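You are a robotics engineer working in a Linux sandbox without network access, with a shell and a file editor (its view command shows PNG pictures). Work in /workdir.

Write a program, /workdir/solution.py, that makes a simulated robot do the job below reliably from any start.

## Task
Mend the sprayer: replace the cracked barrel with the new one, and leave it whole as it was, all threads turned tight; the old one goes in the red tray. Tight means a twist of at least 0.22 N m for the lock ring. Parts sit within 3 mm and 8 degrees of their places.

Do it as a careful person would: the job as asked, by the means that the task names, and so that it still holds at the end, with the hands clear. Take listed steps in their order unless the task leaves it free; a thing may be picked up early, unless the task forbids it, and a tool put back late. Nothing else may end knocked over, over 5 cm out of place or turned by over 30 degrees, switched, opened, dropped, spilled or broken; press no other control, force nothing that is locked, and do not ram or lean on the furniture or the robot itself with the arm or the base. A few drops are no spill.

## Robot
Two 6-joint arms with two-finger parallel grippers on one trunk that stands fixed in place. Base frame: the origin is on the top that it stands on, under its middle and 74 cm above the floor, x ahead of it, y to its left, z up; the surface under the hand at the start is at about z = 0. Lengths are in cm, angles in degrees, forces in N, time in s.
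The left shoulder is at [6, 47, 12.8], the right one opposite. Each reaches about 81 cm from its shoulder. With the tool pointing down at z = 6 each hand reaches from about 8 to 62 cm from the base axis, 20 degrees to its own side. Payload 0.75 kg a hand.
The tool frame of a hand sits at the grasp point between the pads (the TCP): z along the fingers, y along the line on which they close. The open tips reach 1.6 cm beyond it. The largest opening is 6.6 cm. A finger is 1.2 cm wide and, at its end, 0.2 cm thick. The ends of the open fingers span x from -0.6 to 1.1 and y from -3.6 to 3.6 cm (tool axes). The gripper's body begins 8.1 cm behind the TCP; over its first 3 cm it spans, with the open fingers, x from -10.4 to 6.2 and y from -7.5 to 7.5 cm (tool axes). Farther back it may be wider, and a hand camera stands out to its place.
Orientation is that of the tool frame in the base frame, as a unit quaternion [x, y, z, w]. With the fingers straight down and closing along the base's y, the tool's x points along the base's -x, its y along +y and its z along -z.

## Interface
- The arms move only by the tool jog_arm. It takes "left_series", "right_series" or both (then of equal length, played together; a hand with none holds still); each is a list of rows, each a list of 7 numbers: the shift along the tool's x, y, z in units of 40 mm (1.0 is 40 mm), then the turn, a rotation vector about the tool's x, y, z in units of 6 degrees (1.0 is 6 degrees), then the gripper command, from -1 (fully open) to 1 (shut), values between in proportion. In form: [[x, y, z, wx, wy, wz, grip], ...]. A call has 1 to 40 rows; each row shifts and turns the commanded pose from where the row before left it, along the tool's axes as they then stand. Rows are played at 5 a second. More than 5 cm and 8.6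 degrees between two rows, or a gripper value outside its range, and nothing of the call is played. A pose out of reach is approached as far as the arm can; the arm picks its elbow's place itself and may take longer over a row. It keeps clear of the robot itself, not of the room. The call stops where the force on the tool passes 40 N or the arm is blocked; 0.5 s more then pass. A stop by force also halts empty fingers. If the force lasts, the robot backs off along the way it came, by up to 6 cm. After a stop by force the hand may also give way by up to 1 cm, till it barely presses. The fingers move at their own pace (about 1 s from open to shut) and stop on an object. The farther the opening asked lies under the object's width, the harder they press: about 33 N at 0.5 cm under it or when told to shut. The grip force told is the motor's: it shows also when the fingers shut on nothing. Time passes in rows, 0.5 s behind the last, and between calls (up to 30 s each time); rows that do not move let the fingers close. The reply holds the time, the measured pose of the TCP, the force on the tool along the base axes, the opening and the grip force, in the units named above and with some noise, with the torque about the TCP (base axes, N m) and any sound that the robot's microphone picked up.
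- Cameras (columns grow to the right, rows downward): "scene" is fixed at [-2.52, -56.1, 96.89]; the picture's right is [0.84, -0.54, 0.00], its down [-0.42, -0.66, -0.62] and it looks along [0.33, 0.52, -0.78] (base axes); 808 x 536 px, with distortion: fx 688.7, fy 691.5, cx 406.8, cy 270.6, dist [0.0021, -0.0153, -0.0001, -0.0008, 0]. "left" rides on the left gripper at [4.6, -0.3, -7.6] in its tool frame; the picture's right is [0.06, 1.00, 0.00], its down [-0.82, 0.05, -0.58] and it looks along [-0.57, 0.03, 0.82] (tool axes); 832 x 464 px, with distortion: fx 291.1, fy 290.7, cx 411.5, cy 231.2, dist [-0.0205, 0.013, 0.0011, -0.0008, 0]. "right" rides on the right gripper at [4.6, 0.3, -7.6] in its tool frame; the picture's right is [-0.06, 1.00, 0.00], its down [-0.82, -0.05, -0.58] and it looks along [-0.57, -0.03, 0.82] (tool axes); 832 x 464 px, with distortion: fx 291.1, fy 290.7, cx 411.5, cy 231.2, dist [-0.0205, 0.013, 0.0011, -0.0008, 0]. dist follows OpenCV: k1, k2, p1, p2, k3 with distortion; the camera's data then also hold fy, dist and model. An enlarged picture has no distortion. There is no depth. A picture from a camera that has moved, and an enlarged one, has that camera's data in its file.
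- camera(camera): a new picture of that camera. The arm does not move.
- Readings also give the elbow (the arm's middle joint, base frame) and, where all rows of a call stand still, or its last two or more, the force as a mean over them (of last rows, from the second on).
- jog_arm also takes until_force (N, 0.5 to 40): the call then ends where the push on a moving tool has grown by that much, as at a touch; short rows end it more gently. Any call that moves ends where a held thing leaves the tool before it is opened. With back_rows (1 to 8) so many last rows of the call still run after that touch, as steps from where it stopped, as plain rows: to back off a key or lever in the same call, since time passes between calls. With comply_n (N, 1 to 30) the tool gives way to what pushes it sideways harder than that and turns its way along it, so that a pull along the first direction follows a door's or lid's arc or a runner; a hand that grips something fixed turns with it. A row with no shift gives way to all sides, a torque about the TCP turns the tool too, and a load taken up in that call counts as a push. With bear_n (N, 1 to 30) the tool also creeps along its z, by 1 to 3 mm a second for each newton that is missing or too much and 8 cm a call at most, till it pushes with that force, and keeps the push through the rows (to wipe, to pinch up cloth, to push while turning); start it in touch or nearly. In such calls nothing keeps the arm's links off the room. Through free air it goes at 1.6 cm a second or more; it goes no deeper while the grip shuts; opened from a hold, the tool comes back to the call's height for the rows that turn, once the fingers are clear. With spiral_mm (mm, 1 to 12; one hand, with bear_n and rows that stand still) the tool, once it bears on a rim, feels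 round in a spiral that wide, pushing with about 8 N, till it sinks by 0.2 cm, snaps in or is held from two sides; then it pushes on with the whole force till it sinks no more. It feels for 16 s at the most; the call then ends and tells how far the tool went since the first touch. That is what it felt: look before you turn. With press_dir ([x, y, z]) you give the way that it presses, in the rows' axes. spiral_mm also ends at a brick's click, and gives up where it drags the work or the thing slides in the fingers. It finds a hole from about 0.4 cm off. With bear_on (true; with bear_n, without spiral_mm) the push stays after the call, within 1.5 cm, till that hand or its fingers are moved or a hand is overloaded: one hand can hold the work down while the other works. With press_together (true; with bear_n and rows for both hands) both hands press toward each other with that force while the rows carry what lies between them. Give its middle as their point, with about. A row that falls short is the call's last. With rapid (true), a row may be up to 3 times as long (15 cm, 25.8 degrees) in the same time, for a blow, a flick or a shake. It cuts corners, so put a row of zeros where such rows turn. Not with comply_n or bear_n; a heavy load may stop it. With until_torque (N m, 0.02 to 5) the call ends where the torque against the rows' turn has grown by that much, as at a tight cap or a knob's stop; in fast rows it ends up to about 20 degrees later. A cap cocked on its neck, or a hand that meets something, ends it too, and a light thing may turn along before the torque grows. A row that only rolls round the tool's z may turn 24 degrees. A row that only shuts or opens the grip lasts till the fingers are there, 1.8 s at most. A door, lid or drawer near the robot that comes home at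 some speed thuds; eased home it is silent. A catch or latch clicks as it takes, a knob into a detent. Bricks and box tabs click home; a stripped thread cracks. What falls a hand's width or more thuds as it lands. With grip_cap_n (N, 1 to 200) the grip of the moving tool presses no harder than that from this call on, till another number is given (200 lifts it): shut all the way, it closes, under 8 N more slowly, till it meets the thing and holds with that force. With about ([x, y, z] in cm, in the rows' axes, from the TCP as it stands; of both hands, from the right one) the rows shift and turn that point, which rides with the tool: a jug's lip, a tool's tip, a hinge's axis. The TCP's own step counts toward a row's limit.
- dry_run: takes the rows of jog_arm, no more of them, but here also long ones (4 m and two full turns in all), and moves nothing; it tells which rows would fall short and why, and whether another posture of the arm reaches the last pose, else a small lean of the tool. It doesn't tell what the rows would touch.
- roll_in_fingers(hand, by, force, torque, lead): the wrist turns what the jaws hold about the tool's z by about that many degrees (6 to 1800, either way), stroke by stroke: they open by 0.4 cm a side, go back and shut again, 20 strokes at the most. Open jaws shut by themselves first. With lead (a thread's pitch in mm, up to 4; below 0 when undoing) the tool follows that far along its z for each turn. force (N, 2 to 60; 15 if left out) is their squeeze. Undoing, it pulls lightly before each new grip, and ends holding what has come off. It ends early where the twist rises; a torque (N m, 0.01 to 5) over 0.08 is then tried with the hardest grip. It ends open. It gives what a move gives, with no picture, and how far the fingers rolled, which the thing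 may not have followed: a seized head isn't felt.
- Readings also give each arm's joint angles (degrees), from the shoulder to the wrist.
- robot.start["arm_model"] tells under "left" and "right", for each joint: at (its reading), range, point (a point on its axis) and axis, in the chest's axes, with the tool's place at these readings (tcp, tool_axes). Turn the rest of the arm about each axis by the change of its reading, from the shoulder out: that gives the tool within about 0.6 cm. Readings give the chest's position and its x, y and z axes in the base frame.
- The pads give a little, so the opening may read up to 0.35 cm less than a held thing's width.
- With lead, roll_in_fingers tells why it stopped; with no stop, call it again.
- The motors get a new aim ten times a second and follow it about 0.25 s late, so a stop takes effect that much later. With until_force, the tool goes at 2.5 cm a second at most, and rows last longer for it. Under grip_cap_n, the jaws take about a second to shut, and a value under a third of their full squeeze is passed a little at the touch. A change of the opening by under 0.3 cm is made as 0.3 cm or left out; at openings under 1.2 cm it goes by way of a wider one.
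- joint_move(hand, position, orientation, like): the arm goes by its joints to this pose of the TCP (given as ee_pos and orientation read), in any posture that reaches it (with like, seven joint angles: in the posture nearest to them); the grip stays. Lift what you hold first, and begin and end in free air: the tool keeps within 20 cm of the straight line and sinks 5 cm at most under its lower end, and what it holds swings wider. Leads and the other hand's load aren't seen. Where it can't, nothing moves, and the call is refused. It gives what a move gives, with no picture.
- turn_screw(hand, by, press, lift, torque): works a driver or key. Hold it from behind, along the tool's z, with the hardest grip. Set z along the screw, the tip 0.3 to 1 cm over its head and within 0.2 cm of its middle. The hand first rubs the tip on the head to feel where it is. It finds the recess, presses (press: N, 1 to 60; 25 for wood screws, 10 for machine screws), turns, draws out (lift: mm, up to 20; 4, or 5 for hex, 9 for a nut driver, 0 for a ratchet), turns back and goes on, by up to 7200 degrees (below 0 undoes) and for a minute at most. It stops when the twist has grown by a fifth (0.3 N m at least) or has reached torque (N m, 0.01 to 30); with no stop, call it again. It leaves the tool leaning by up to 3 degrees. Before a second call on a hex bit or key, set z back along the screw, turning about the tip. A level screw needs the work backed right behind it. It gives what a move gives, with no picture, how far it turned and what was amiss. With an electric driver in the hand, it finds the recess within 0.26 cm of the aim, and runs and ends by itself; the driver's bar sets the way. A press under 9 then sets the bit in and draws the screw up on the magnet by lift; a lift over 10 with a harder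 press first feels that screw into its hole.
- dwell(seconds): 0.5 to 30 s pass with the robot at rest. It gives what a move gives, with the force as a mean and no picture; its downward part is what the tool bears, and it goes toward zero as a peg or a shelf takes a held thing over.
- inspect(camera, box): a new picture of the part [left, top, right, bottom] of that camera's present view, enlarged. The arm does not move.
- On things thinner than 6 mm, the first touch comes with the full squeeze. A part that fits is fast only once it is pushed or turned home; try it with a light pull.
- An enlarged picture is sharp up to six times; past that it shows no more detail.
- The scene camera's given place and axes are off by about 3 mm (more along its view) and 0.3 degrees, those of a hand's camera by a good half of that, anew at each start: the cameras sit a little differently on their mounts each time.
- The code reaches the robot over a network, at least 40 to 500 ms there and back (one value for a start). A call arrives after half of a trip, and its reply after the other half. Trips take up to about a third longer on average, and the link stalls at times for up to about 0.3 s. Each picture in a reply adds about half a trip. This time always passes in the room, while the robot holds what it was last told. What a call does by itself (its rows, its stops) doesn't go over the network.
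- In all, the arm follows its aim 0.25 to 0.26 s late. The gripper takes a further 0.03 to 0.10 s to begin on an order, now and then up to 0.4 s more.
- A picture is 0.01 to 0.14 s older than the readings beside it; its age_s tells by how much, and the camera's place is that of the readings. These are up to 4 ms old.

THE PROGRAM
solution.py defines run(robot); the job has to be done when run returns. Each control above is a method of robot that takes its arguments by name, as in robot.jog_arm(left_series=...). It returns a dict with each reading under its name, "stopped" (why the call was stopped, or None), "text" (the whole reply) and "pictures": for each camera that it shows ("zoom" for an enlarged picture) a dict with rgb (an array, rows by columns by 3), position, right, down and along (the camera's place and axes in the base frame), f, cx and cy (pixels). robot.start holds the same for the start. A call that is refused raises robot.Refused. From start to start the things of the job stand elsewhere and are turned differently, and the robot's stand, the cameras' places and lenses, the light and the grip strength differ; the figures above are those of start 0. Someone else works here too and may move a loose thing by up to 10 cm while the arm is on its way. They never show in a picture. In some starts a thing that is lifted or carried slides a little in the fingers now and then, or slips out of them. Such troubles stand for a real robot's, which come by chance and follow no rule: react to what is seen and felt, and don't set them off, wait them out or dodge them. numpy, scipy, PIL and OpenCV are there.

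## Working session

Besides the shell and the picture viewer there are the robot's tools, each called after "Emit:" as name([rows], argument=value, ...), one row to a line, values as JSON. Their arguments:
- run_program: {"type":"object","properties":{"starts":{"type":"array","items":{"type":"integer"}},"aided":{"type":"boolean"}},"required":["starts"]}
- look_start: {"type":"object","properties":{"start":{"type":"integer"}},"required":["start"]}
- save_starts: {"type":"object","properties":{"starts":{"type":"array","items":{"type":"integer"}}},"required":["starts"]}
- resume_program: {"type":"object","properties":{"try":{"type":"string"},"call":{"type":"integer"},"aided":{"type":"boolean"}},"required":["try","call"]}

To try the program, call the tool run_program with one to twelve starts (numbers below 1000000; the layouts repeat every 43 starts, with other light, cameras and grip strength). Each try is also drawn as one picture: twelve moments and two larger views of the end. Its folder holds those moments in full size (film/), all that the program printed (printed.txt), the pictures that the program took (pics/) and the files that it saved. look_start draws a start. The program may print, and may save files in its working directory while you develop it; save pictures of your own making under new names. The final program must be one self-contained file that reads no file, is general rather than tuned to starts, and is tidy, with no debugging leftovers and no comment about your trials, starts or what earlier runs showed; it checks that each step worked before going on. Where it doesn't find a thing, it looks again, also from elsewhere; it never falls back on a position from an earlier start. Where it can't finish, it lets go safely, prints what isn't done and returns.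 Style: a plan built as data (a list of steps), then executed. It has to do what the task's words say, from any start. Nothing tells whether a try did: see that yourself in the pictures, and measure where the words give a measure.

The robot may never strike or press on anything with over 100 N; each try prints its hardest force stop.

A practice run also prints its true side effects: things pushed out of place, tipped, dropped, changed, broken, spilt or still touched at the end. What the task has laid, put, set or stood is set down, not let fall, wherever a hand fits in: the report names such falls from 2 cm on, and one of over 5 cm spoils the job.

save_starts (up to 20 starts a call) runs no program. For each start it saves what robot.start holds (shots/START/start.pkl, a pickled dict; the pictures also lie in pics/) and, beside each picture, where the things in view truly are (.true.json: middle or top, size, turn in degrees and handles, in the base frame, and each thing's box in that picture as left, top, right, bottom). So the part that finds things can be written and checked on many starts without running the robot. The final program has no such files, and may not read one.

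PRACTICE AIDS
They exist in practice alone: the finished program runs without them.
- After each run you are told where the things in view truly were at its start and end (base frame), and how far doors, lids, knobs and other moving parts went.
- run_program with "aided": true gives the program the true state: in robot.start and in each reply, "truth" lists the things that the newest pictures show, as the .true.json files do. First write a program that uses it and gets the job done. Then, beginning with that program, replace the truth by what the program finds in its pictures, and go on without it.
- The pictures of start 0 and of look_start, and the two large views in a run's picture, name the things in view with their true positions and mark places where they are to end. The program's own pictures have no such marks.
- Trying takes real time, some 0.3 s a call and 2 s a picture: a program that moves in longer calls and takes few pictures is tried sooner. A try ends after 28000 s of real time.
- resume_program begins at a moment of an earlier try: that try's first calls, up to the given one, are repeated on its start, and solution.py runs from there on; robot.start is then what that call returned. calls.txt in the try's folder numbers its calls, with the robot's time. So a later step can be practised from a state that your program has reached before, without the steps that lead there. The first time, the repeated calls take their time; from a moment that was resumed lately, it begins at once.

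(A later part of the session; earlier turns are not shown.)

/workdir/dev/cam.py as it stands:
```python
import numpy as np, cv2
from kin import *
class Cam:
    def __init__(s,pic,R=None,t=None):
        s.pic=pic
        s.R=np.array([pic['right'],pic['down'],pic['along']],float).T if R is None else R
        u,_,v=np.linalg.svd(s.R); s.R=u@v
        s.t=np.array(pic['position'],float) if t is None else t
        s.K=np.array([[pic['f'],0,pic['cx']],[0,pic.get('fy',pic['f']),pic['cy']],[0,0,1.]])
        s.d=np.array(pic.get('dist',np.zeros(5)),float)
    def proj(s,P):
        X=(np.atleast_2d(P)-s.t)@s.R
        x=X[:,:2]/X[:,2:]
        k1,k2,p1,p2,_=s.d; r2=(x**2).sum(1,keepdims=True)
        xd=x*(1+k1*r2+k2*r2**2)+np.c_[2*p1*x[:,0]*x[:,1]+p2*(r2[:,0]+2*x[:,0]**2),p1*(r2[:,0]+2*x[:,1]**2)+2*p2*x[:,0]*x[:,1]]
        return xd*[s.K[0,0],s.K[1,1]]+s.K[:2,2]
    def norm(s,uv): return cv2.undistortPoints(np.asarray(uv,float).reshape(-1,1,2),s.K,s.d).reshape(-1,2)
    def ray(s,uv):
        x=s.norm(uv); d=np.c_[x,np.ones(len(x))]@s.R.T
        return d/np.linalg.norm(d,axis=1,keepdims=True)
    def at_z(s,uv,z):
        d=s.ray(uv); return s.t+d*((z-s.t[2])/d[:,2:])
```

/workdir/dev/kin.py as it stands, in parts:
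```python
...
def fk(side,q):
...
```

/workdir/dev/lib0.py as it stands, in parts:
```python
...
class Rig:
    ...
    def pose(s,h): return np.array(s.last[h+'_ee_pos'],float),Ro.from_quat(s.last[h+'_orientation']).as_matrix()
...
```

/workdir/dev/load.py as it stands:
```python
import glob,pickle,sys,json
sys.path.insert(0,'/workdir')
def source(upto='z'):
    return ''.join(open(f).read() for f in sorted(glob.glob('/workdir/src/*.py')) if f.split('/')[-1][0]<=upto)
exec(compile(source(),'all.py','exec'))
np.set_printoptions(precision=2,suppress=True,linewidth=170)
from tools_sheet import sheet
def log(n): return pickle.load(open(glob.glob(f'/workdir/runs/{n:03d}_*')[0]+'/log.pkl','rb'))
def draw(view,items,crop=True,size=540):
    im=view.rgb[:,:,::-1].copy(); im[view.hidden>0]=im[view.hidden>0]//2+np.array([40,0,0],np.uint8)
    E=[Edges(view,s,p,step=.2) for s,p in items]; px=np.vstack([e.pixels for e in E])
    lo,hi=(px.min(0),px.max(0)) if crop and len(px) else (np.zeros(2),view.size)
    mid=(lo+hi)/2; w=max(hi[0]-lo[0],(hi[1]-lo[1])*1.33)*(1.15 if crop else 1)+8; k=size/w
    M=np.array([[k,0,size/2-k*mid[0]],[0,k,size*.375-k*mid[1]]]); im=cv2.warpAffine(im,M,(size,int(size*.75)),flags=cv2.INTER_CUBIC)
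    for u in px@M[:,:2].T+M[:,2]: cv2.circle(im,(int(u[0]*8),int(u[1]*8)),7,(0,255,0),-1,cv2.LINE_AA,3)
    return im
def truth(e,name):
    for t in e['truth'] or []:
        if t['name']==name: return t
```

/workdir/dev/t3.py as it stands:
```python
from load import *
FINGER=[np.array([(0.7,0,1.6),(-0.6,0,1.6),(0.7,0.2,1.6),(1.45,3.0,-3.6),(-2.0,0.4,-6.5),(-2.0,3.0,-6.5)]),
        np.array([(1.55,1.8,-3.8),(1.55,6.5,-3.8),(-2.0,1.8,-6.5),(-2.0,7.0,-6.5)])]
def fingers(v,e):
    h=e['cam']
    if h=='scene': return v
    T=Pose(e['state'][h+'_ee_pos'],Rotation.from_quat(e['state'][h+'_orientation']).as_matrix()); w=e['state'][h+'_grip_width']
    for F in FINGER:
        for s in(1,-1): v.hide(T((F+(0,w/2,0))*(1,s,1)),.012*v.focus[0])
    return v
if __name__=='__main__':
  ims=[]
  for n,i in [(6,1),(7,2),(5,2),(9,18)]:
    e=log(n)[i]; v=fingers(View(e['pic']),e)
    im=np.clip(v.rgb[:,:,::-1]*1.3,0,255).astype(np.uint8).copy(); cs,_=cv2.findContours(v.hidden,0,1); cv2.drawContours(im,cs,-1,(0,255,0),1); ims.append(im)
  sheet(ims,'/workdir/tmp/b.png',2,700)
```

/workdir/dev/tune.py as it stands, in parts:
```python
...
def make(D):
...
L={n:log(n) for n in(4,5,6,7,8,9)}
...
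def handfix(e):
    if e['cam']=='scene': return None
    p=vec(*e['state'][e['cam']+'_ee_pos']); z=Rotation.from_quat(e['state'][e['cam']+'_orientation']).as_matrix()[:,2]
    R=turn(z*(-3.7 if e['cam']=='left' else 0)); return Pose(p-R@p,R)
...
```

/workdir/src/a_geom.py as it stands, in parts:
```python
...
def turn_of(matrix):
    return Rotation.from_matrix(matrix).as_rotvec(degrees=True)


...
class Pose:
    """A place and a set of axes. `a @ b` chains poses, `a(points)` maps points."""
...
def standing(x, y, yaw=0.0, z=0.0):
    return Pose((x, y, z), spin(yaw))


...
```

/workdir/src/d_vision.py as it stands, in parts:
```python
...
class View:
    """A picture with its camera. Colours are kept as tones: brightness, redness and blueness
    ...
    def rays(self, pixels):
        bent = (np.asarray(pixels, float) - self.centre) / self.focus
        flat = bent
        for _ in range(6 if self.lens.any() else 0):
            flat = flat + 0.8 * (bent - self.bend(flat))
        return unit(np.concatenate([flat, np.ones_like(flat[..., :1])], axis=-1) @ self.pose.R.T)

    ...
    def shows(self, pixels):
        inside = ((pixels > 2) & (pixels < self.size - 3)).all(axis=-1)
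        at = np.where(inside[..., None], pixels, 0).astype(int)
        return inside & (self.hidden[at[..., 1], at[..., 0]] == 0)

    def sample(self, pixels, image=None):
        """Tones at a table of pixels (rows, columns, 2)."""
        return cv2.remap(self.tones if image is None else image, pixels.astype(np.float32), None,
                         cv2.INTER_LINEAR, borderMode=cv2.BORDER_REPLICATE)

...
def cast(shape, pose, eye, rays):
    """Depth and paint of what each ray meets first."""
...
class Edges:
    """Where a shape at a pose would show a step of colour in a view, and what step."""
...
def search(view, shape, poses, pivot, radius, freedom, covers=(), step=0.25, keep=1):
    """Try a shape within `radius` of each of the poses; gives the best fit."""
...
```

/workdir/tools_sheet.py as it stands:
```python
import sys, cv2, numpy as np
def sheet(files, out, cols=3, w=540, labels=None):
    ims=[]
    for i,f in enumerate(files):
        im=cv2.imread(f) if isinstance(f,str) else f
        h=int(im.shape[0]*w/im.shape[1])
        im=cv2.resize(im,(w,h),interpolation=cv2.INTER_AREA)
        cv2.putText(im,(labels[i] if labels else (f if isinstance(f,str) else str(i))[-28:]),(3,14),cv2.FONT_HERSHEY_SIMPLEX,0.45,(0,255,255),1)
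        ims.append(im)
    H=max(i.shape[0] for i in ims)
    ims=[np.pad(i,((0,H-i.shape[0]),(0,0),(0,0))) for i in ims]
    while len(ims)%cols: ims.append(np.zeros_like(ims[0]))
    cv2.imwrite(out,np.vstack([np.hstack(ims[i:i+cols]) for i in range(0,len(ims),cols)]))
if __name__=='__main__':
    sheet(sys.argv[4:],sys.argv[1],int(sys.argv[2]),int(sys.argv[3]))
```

View /workdir/tmp/a.png

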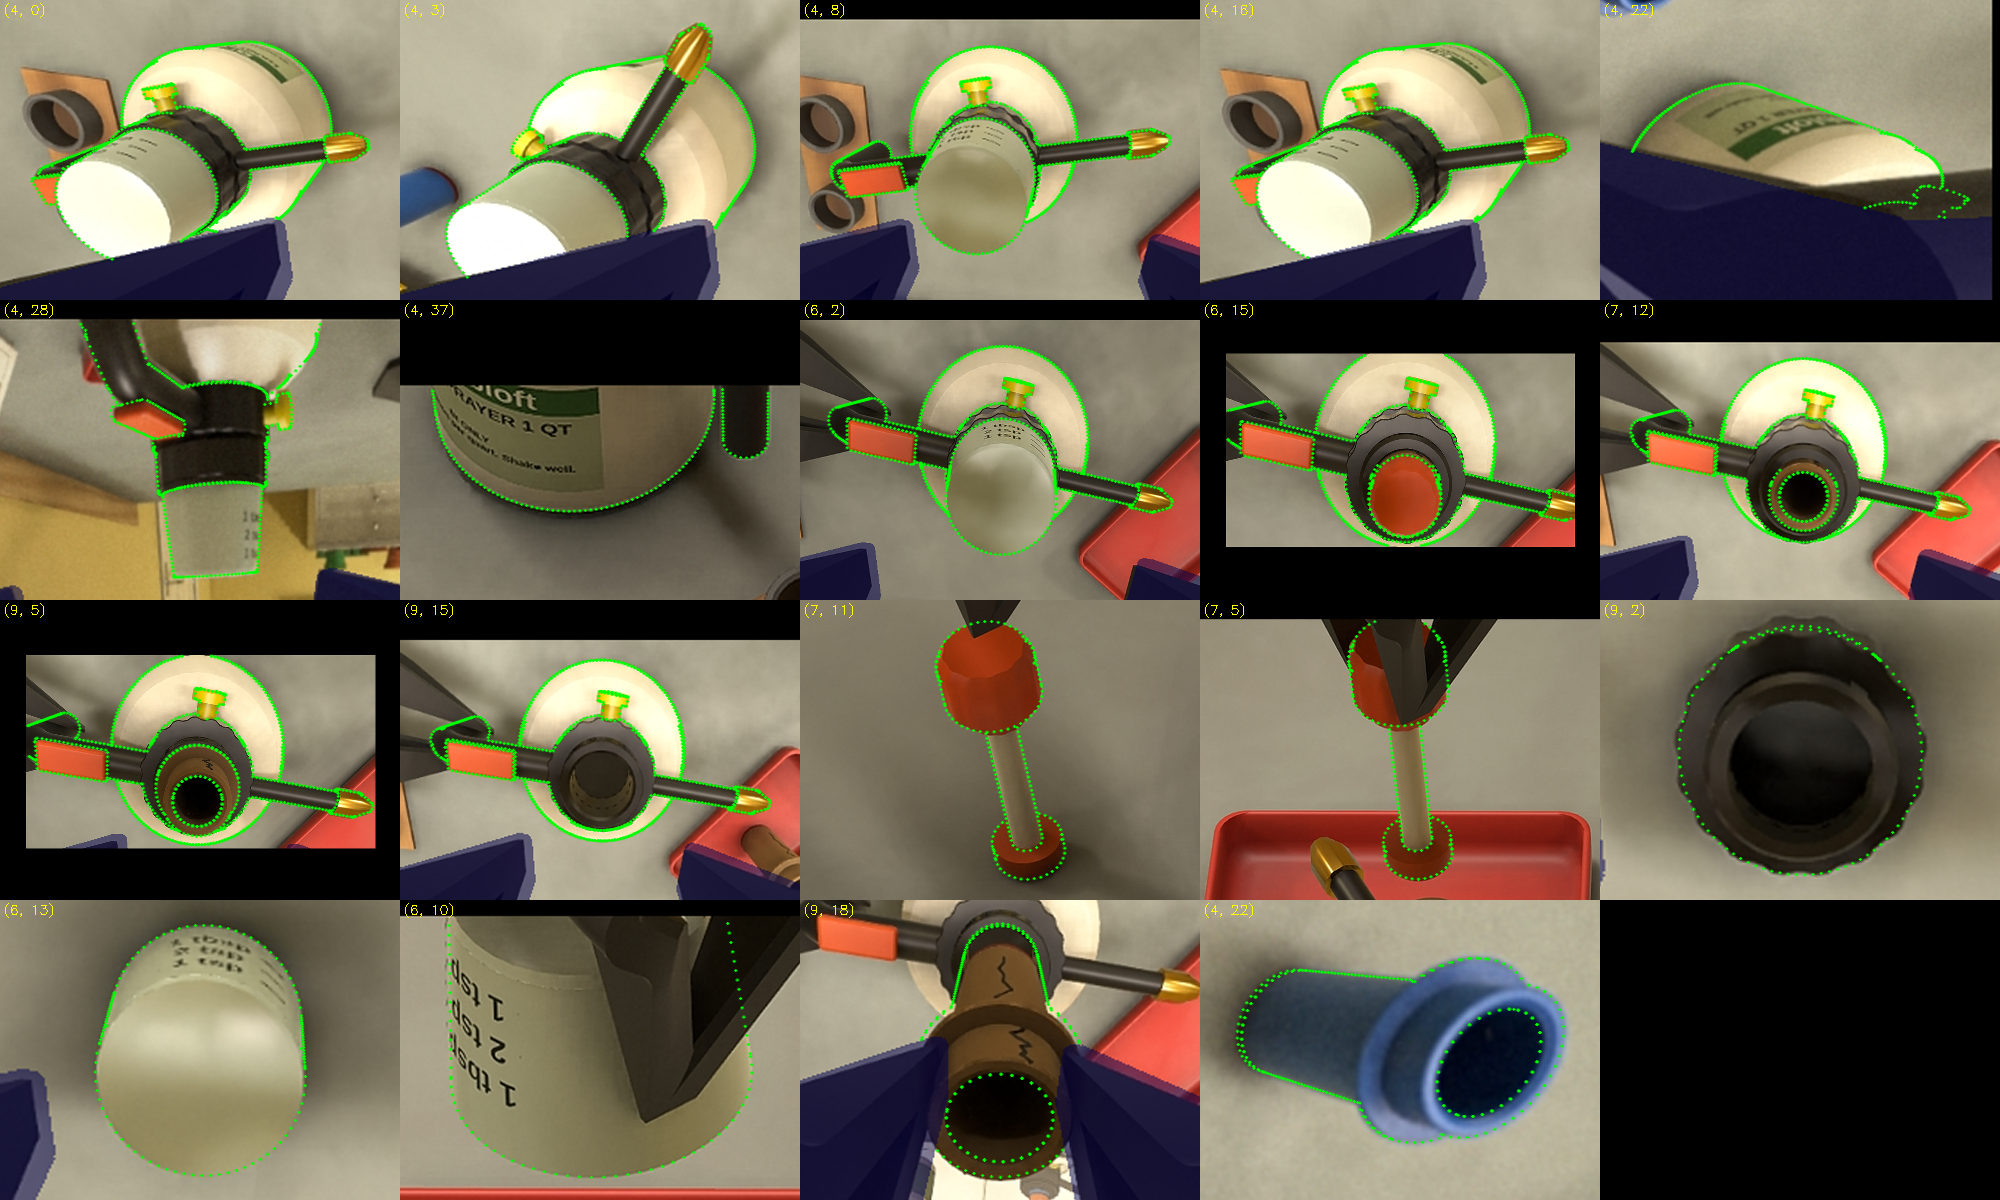

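View /workdir/tmp/b.png

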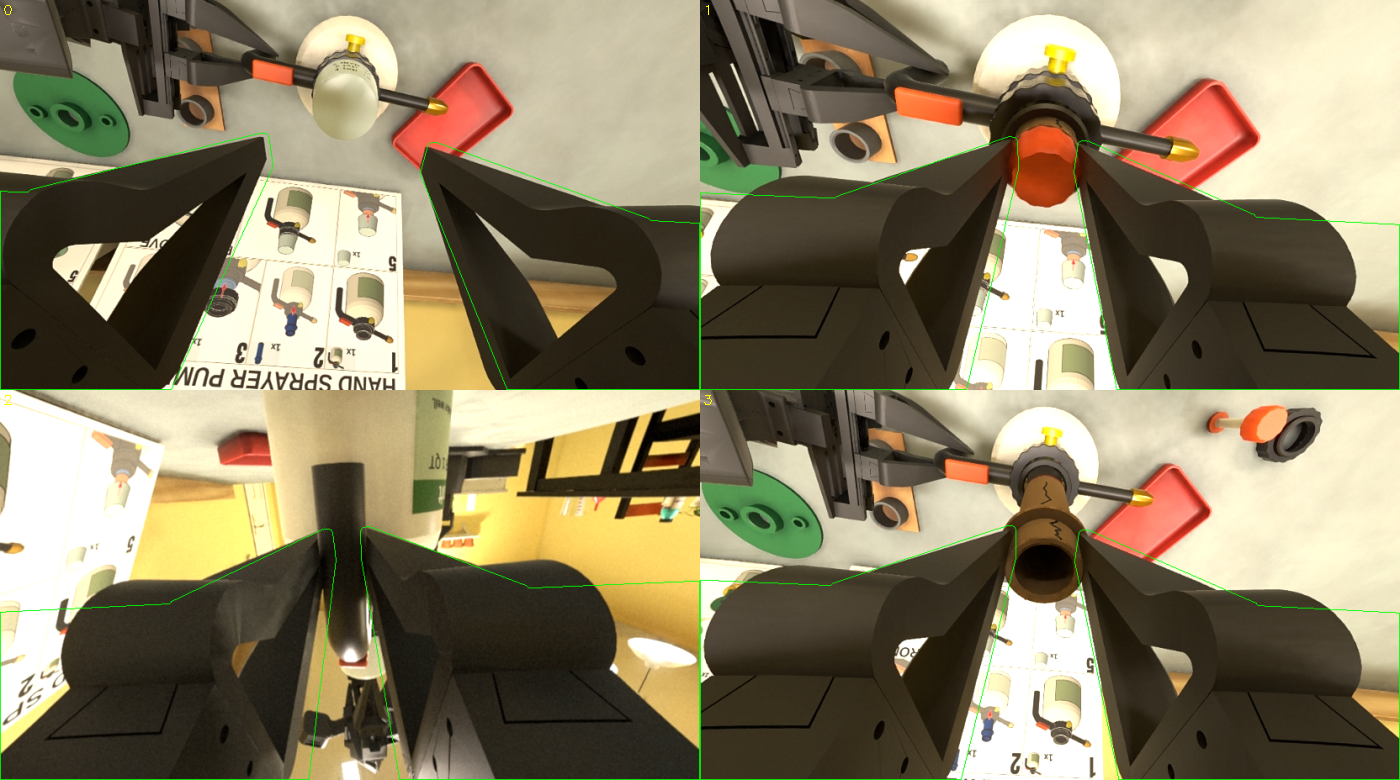

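```bash
cd /workdir/dev && cat > t4.py <<'E'
from tune import *
D,fits=pickle.load(open('/workdir/tmp/dims.pkl','rb')); S=make(D)
from collections import defaultdict
T=defaultdict(list)
def measure(v,shape,P,tag):
    E=Edges(v,shape,P); 
    if len(E)<20: return
    lo,hi=E.pixels.min(0)-15,E.pixels.max(0)+15
    px=np.stack(np.meshgrid(np.linspace(lo[0],hi[0],90),np.linspace(lo[1],hi[1],90)),-1).reshape(-1,2); px=px[v.shows(px)]
    d,p=cast(shape,P,v.pose.p,v.rays(px)); t=v.sample(px[None])[0]; tab=np.median(t[p==0],0)
    T['TAB',tag].append(tab)
    for k in set(p)-{0}:
        if (p==k).sum()>12: T[PAINT_NAMES[k],tag].append(np.median(t[p==k],0)-tab)
for (r,i),s,p,R in fits:
    e=L[r][i]; v=fingers(View(e['pic']),e); v.pose=(handfix(e) or Pose())@v.pose
    measure(v,S[s],Pose(p,R),'scene' if e['cam']=='scene' else 'hand')
for s in range(20):
    st=pickle.load(open(f'/workdir/shots/{s}/start.pkl','rb')); v=View(st['pictures']['scene']); tr={t['name']:t for t in json.load(open(f'/workdir/shots/{s}/pics/000_scene.true.json'))['things']}
    t=tr['hand sprayer']; f=search(v,S['cup'],[standing(*t['centre'][:2],t['yaw'])],vec(0,0,10),1.2,(1,.4,1,2)); measure(v,S['cup'],f.pose,'all')
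    t=tr['barrel']; g=search(v,S['B'],[standing(*t['centre'][:2])],vec(0,0,5),1.2,(1,.4,1,2))
    if g.quality>.5: measure(v,S['B'],g.pose,'all')
    print(s,'%.2f %.2f'%(f.quality,g.quality),v.size,v.focus,v.pose.p)
for k in sorted(T): print(k,len(T[k]),np.median(T[k],0),np.std(T[k],0))
E
python t4.py
```

```text
0 0.90 0.74 [808. 536.] [688.7 691.5] [ -2.52 -56.1   96.89]
1 0.83 0.75 [808. 536.] [711.6 714.4] [-22.84 -59.14  82.57]
2 0.80 0.71 [808. 536.] [719.7 722.5] [-19.89 -36.09  79.83]
3 0.91 0.76 [808. 536.] [719.7 722.5] [-20.47  63.42  88.52]
4 0.85 0.71 [808. 536.] [695.  697.7] [-21.41  65.95  71.95]
5 0.83 0.11 [808. 536.] [719.7 722.5] [ -8.19 -65.66  87.64]
6 0.85 0.44 [808. 536.] [719.7 722.5] [-29.63 -80.3   94.39]
7 0.86 0.68 [808. 536.] [719.7 722.5] [-12.67 -65.97  85.94]
8 0.88 0.76 [808. 536.] [675.8 678.5] [-34.12 -62.94  81.04]
9 0.85 0.32 [808. 536.] [719.7 722.5] [-18.91 -68.64  73.65]
10 0.69 0.66 [808. 536.] [719.7 722.5] [-16.08 -70.83  75.  ]
11 0.88 0.44 [808. 536.] [719.7 722.5] [-53.76  82.01  90.06]
12 0.91 0.30 [808. 536.] [719.7 722.5] [-45.35 114.34 134.37]
13 0.93 0.73 [808. 536.] [719.7 722.5] [-15.37 -46.46  97.34]
14 0.88 0.73 [808. 536.] [707.5 710.3] [-13.8  -60.37  93.28]
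15 0.75 0.76 [808. 536.] [719.7 722.5] [-25.09 -76.95  78.35]
16 0.83 0.71 [808. 536.] [719.7 722.5] [ -8.53 -62.84  87.86]
17 0.91 0.03 [808. 536.] [719.7 722.5] [-18.39 -60.53  90.53]
18 0.84 0.73 [808. 536.] [589.5 591.8] [  3.49   3.62 100.86]
19 0.93 0.77 [808. 536.] [719.7 722.5] [-36.76 -53.12  82.24]
('TAB', 'all') 34 [ 2.19  0.04 -0.15] [0.06 0.03 0.02]
('TAB', 'hand') 41 [ 2.27  0.04 -0.15] [0.07 0.03 0.06]
('TAB', 'scene') 14 [ 2.15  0.07 -0.18] [0.07 0.37 0.02]
('black', 'all') 34 [-0.51  0.05 -0.04] [0.11 0.24 0.35]
('black', 'hand') 35 [-0.44  0.06 -0.05] [0.14 0.09 0.13]
('black', 'scene') 10 [-0.5  -0.17 -0.03] [0.12 0.4  0.22]
('blue', 'all') 14 [-0.31 -0.31  0.4 ] [0.08 0.05 0.05]
('blue', 'hand') 1 [-0.34 -0.23  0.37] [0. 0. 0.]
('blue', 'scene') 1 [-0.32 -0.27  0.36] [0. 0. 0.]
('brass', 'all') 18 [-0.15  0.24 -0.6 ] [0.06 0.07 0.07]
('brass', 'hand') 22 [-0.19  0.29 -0.94] [0.05 0.02 0.09]
('brass', 'scene') 5 [-0.12 -0.53 -0.96] [0.05 0.33 0.02]
('brown', 'hand') 8 [-0.36  0.26 -0.36] [0.05 0.02 0.05]
('brown', 'scene') 5 [-0.27 -0.57 -0.37] [0.07 0.39 0.03]
('cream', 'all') 20 [-0.02  0.05 -0.11] [0.07 0.01 0.03]
('cream', 'hand') 29 [ 0.14  0.05 -0.05] [0.08 0.03 0.07]
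('cream', 'scene') 7 [ 0.19 -0.74 -0.05] [0.13 0.39 0.06]
('frosted', 'all') 20 [ 0.04 -0.02 -0.05] [0.07 0.01 0.03]
('frosted', 'hand') 21 [ 0.05 -0.02 -0.05] [0.14 0.03 0.09]
('frosted', 'scene') 2 [-0.08 -0.01 -0.1 ] [0.11 0.02 0.03]
('orange', 'all') 19 [-0.02  0.71 -0.37] [0.03 0.05 0.05]
('orange', 'hand') 27 [-0.06  0.72 -0.38] [0.08 0.08 0.14]
('orange', 'scene') 7 [-0.13  0.56 -0.47] [0.16 0.32 0.19]
('red', 'all') 14 [-0.45  0.12  0.13] [0.09 0.07 0.05]
('red', 'hand') 3 [-0.42  0.03  0.02] [0.04 0.02 0.04]
('red', 'scene') 3 [-0.31  0.31  0.03] [0.17 0.3  0.11]
('steel', 'hand') 3 [ 0.04  0.07 -0.13] [0.07 0.07 0.04]
('steel', 'scene') 3 [-0.04  0.07 -0.12] [0.05 0.02 0.04]
('yellow', 'all') 20 [ 0.01  0.1  -0.99] [0.05 0.01 0.22]
('yellow', 'hand') 25 [ 0.    0.1  -1.07] [0.11 0.03 0.32]
('yellow', 'scene') 5 [ 0.08 -0.72 -1.4 ] [0.05 0.34 0.07]
```

```bash
cd /workdir/dev && cat > t5.py <<'E'
from load import *
import kin
for s in range(20):
    st=pickle.load(open(f'/workdir/shots/{s}/start.pkl','rb')); o=[]
    for h in('left','right'):
        p,R=kin.fk(h,st[h+'_joint angles']); o+=[st[h+'_ee_pos']-p, turn_of(R.T@Rotation.from_quat(st[h+'_orientation']).as_matrix())]
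    print(s,st['chest position'],*o,st['left_grip_width'],st['pictures']['left']['rgb'].shape,round(st['pictures']['left']['f']),st['left_joint angles'][0],st['right_joint angles'][0])
print(st.keys()); print(st['pictures']['left'].keys()); print(st['arm_model']['left'])
for n,i in[(4,36),(6,15),(8,1)]: e=log(n)[i]; print(e['box'],e['pic']['rgb'].shape,e['pic']['f'],e['pic'].keys())
P=pickle.load(open('/workdir/tmp/poses004.pkl','rb')); print(type(P),len(P)); print(P[0] if isinstance(P,list) else list(P.items())[0])
E
python t5.py; cat leaf.py | head -70
```

```text
0 [-0.01, -0.01, 12.82] [0.01 0.03 0.  ] [-0.08 -0.06 -0.09] [-0.01 -0.01  0.01] [ 0.02 -0.03 -0.05] 6.59 (464, 832, 3) 291 49.2 0.0
1 [0.0, -0.01, 12.8] [-0.02 -0.02 -0.  ] [ 0.03 -0.07  0.03] [-0.03  0.    0.03] [ 0.02 -0.13  0.08] 6.59 (464, 832, 3) 291 49.2 0.1
2 [0.0, -0.02, 12.81] [-0.04  0.06  0.04] [-0.02 -0.13 -0.07] [ 0.01 -0.01 -0.01] [ 0.   -0.12 -0.04] 6.59 (464, 832, 3) 291 0.2 49.8
3 [0.0, 0.01, 12.8] [ 0.01 -0.03  0.01] [-0.02  0.    0.05] [-0.    0.01  0.04] [ 0.   -0.12 -0.04] 6.6 (464, 832, 3) 291 -0.1 50.0
4 [-0.01, -0.0, 12.8] [-0.03  0.02 -0.01] [ 0.02 -0.01 -0.12] [-0.01 -0.01  0.04] [ 0.01 -0.1   0.02] 6.6 (464, 832, 3) 291 -0.1 26.2
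5 [-0.01, -0.01, 12.79] [-0.01  0.01 -0.01] [ 0.02 -0.07 -0.1 ] [-0.04  0.03 -0.01] [ 0.02 -0.01 -0.03] 6.61 (464, 832, 3) 291 37.0 0.1
6 [-0.01, -0.01, 12.79] [-0.02  0.05  0.04] [-0.    0.05 -0.01] [-0.02  0.03 -0.02] [ 0.06 -0.   -0.01] 6.59 (464, 832, 3) 291 61.1 49.6
7 [-0.01, -0.02, 12.82] [0.03 0.01 0.01] [ 0.07 -0.08 -0.09] [-0.02 -0.01 -0.02] [ 0.02 -0.01  0.05] 6.6 (464, 832, 3) 291 49.3 0.1
8 [-0.01, 0.02, 12.8] [0.01 0.03 0.05] [ 0.02 -0.09 -0.04] [-0.03  0.    0.01] [ 0.02 -0.01  0.04] 6.6 (464, 832, 3) 291 49.2 0.1
9 [-0.0, -0.0, 12.81] [-0.01 -0.01  0.03] [ 0.14 -0.07  0.03] [-0.03  0.   -0.02] [ 0.02 -0.01  0.08] 6.61 (464, 832, 3) 291 48.9 0.1
10 [0.0, 0.01, 12.78] [ 0.02  0.03 -0.02] [-0.07 -0.08 -0.01] [ 0.01  0.02 -0.02] [-0.    0.    0.01] 6.59 (464, 832, 3) 291 59.7 0.0
11 [-0.0, 0.01, 12.78] [ 0.01 -0.    0.  ] [-0.02 -0.11 -0.08] [0.02 0.01 0.02] [ 0.02 -0.08  0.02] 6.6 (464, 832, 3) 291 0.1 13.0
12 [0.01, 0.0, 12.81] [-0.02 -0.01  0.01] [-0.02 -0.01 -0.07] [ 0.02 -0.02  0.04] [ 0.01 -0.02 -0.03] 6.59 (464, 832, 3) 291 0.1 49.2
13 [-0.02, -0.02, 12.78] [ 0.02  0.05 -0.02] [-0.06 -0.14 -0.15] [-0.01 -0.    0.01] [-0.02 -0.03  0.05] 6.6 (464, 832, 3) 291 48.9 0.0
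14 [0.0, 0.01, 12.79] [-0.01 -0.03 -0.01] [ 0.07 -0.02  0.02] [ 0.   -0.01  0.01] [-0.02 -0.13  0.03] 6.59 (464, 832, 3) 291 60.1 -0.2
15 [-0.0, 0.01, 12.8] [-0.01  0.    0.05] [ 0.09 -0.11  0.03] [-0.02  0.01  0.02] [ 0.04 -0.13 -0.06] 6.59 (464, 832, 3) 291 59.9 0.1
16 [0.01, 0.0, 12.82] [ 0.    0.02 -0.03] [-0.08 -0.06  0.03] [0.   0.02 0.01] [-0.   -0.01 -0.  ] 6.6 (464, 832, 3) 291 49.3 0.1
17 [-0.01, -0.01, 12.8] [-0.02  0.01  0.05] [-0.02  0.01  0.03] [-0.02 -0.02  0.01] [ 0.02 -0.01  0.05] 6.6 (464, 832, 3) 291 59.9 0.0
18 [0.01, 0.0, 12.79] [-0.04 -0.   -0.  ] [-0.02 -0.1   0.03] [ 0.01 -0.07  0.03] [-0.04 -0.06  0.06] 6.6 (464, 832, 3) 291 60.7 50.1
19 [-0.0, -0.01, 12.8] [ 0.03  0.01 -0.02] [ 0.01 -0.07 -0.03] [0.02 0.04 0.01] [ 0.02  0.   -0.05] 6.61 (464, 832, 3) 291 49.3 0.0
dict_keys(['stopped', 'text', 'time', 'left_ee_pos', 'left_orientation', 'left_contact_force', 'left_moment', 'left_grip_width', 'left_gripper_force', 'left_joint angles', 'left_elbow', 'right_ee_pos', 'right_orientation', 'right_contact_force', 'right_moment', 'right_grip_width', 'right_gripper_force', 'right_joint angles', 'right_elbow', 'chest position', 'chest axes', 'pictures', 'arm_model'])
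dict_keys(['position', 'right', 'down', 'along', 'f', 'cx', 'cy', 'fy', 'dist', 'model', 'age_s', 'rgb'])
{'at': [49.28, 6.54, 0.01, 57.14, 0.11, 117.09, 49.21], 'range': [[-175.0, 175.0], [-104.0, 70.0], [0.0, 0.0], [2.0, 178.0], [-175.0, 175.0], [-105.0, 126.0], [-175.0, 175.0]], 'point': [[6.0, 47.0, -4.8], [6.0, 47.0, 0.0], [6.0, 47.0, 0.0], [12.09, 39.93, 29.13], [23.78, 26.34, 38.0], [29.63, 19.55, 42.43], [29.52, 19.64, 31.96]], 'axis': [[0.0, 0.0, -1.0], [0.7579, 0.6523, 0.0], [0.0, 0.0, 0.0], [0.7579, 0.6523, 0.0], [-0.5847, 0.6794, -0.4434], [0.7585, 0.6517, -0.0017], [0.01, -0.009, 0.9999]], 'slides': [False, False, False, False, False, False, False], 'tcp': [29.44, 19.73, 22.46], 'tool_axes': [[-1.0, 0.0013, 0.0092], [0.0014, 1.0, 0.009], [-0.0092, 0.009, -0.9999]]}
[290, 170, 500, 330] (539, 808, 3) 2327.2 dict_keys(['position', 'right', 'down', 'along', 'f', 'cx', 'cy', 'age_s', 'rgb'])
[310, 20, 510, 150] (461, 832, 3) 1013.4 dict_keys(['position', 'right', 'down', 'along', 'f', 'cx', 'cy', 'age_s', 'rgb'])
[380, 60, 480, 120] (461, 832, 3) 2196.6 dict_keys(['position', 'right', 'down', 'along', 'f', 'cx', 'cy', 'age_s', 'rgb'])
<class 'tuple'> 2
import sys,pickle,json; sys.path.insert(0,'/workdir/dev')
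import numpy as np, cv2
from cam import *
from scipy.optimize import least_squares
np.set_printoptions(precision=2,suppress=True,linewidth=170)
L=pickle.load(open('/workdir/runs/004_start0/log.pkl','rb'))
def plane(x):
    x0,y0,z0,yaw,tilt=x
    R=rot([0,0,yaw]); u=R@[0,-1,0]; v=R@[np.cos(np.radians(tilt)),0,np.sin(np.radians(tilt))]
    return np.array([x0,y0,z0])-21*u,u,v
def sc(i,x):
    c=Cam(L[i]['pic']); return Cam(L[i]['pic'],rot(x[5:8])@c.R,c.t+x[8:11])
def res(x):
    o,u,v=plane(x[:5]); TL,TR,BL,BR=o+29.7*v,o+29.7*v+42*u,o,o+42*u
    r=[sc(32,x).proj([TL,TR,BL])-[[241.5,28.5],[779,472],[18.5,459]],sc(33,x).proj([TR,BL,BR])-[[779,69],[18.5,59],[440,522]],
       (sc(36,x).proj([[31.4,7.8,20.6],[37.3,30,2.4]])-[[304,146],[206.5,86]])/2,
       (sc(31,x).proj([[23.5,-10.9,10.6],[34.4,-40,8.5]])-[[388,361],[576.5,494]])]
    return np.r_[np.vstack(r).ravel(),x[5:8]/.3,x[8:11]/.4,(x[1]-5.3+.17)/.05,(x[3]+1)/.4,(x[0]-50.5)/.2]
x=least_squares(res,[50.4,5.3,.5,-1,60,0,0,0,0,0,0]).x; print(x,res(x))
o,u,v=plane(x[:5]); S=20
gx,gy=np.meshgrid(np.arange(42*S)/S,np.arange(int(29.7*S))/S)
G=o+gx.reshape(-1,1)*u+gy.reshape(-1,1)*v
def rect(c):
    uv=c.proj(G).reshape(*gx.shape,2).astype(np.float32)
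    z=((G-c.t)@c.R[:,2]).reshape(gx.shape); uv[z<3]=-100
    g=cv2.cvtColor(c.pic['rgb'],cv2.COLOR_RGB2GRAY)
    return cv2.remap(g,uv[...,0],uv[...,1],cv2.INTER_CUBIC),uv
a,_=rect(sc(32,x)); b,uvb=rect(sc(33,x)); ref=np.where(uvb[...,1]>5,b,a); cv2.imwrite('/workdir/tmp/ref.png',ref[::-1])
sift=cv2.SIFT_create(); rk,rd=sift.detectAndCompute(cv2.GaussianBlur(ref,(0,0),1.2),None)
def locate(pic,c=None):
    c=c or Cam(pic)
    for it in range(3):
        im,uv=rect(c); k,d=sift.detectAndCompute(im,None)
        if len(k)<10: return None,0,0
        m=[p[0] for p in cv2.BFMatcher().knnMatch(d,rd,k=2) if p[0].distance<.8*p[1].distance]
        if len(m)<8: return None,0,0
        A=np.array([k[q.queryIdx].pt for q in m]); B=np.array([rk[q.trainIdx].pt for q in m])
        H,inl=cv2.findHomography(A,B,cv2.RANSAC,4); inl=inl.ravel()>0
        px=c.proj(o+A[inl,:1]/S*u+A[inl,1:]/S*v); P=o+B[inl,:1]/S*u+B[inl,1:]/S*v
        f=lambda y:(Cam(pic,rot(y[:3])@c.R,c.t+y[3:]).proj(P)-px).ravel()
        s=least_squares(f,np.zeros(6),loss='soft_l1',f_scale=.3); y=s.x; c=Cam(pic,rot(y[:3])@c.R,c.t+y[3:])
    return c,inl.sum(),np.median(abs(f(y)))
if __name__=='__main__':
  out={}
  for i,e in enumerate(L):
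    if e['cam']=='scene': continue
    c0=Cam(e['pic']); c,n,err=locate(e['pic'])
    if c is None: continue
    h=e['cam']; p=np.array(e['state'][h+'_ee_pos']); R=Ro.from_quat(e['state'][h+'_orientation']).as_matrix()
    D=c.R@c0.R.T; pt=c.t+D@(p-c0.t); out[i]=(c.R,c.t)
    print(i,h[0],n,'%.2f'%err,'dTCP',pt-p,'rot',rotvec(D),'tool',R.T@rotvec(D),R.T@(pt-p),np.array(e['state'][h+'_joint angles'])[[0,1,3,4,5,6]].round())
  pickle.dump((out,x),open('/workdir/tmp/poses004.pkl','wb'))Traceback (most recent call last):
  File "/workdir/dev/t5.py", line 10, in <module>
    P=pickle.load(open('/workdir/tmp/poses004.pkl','rb')); print(type(P),len(P)); print(P[0] if isinstance(P,list) else list(P.items())[0])
                                                                                                                             ^^^^^^^
AttributeError: 'tuple' object has no attribute 'items'
```

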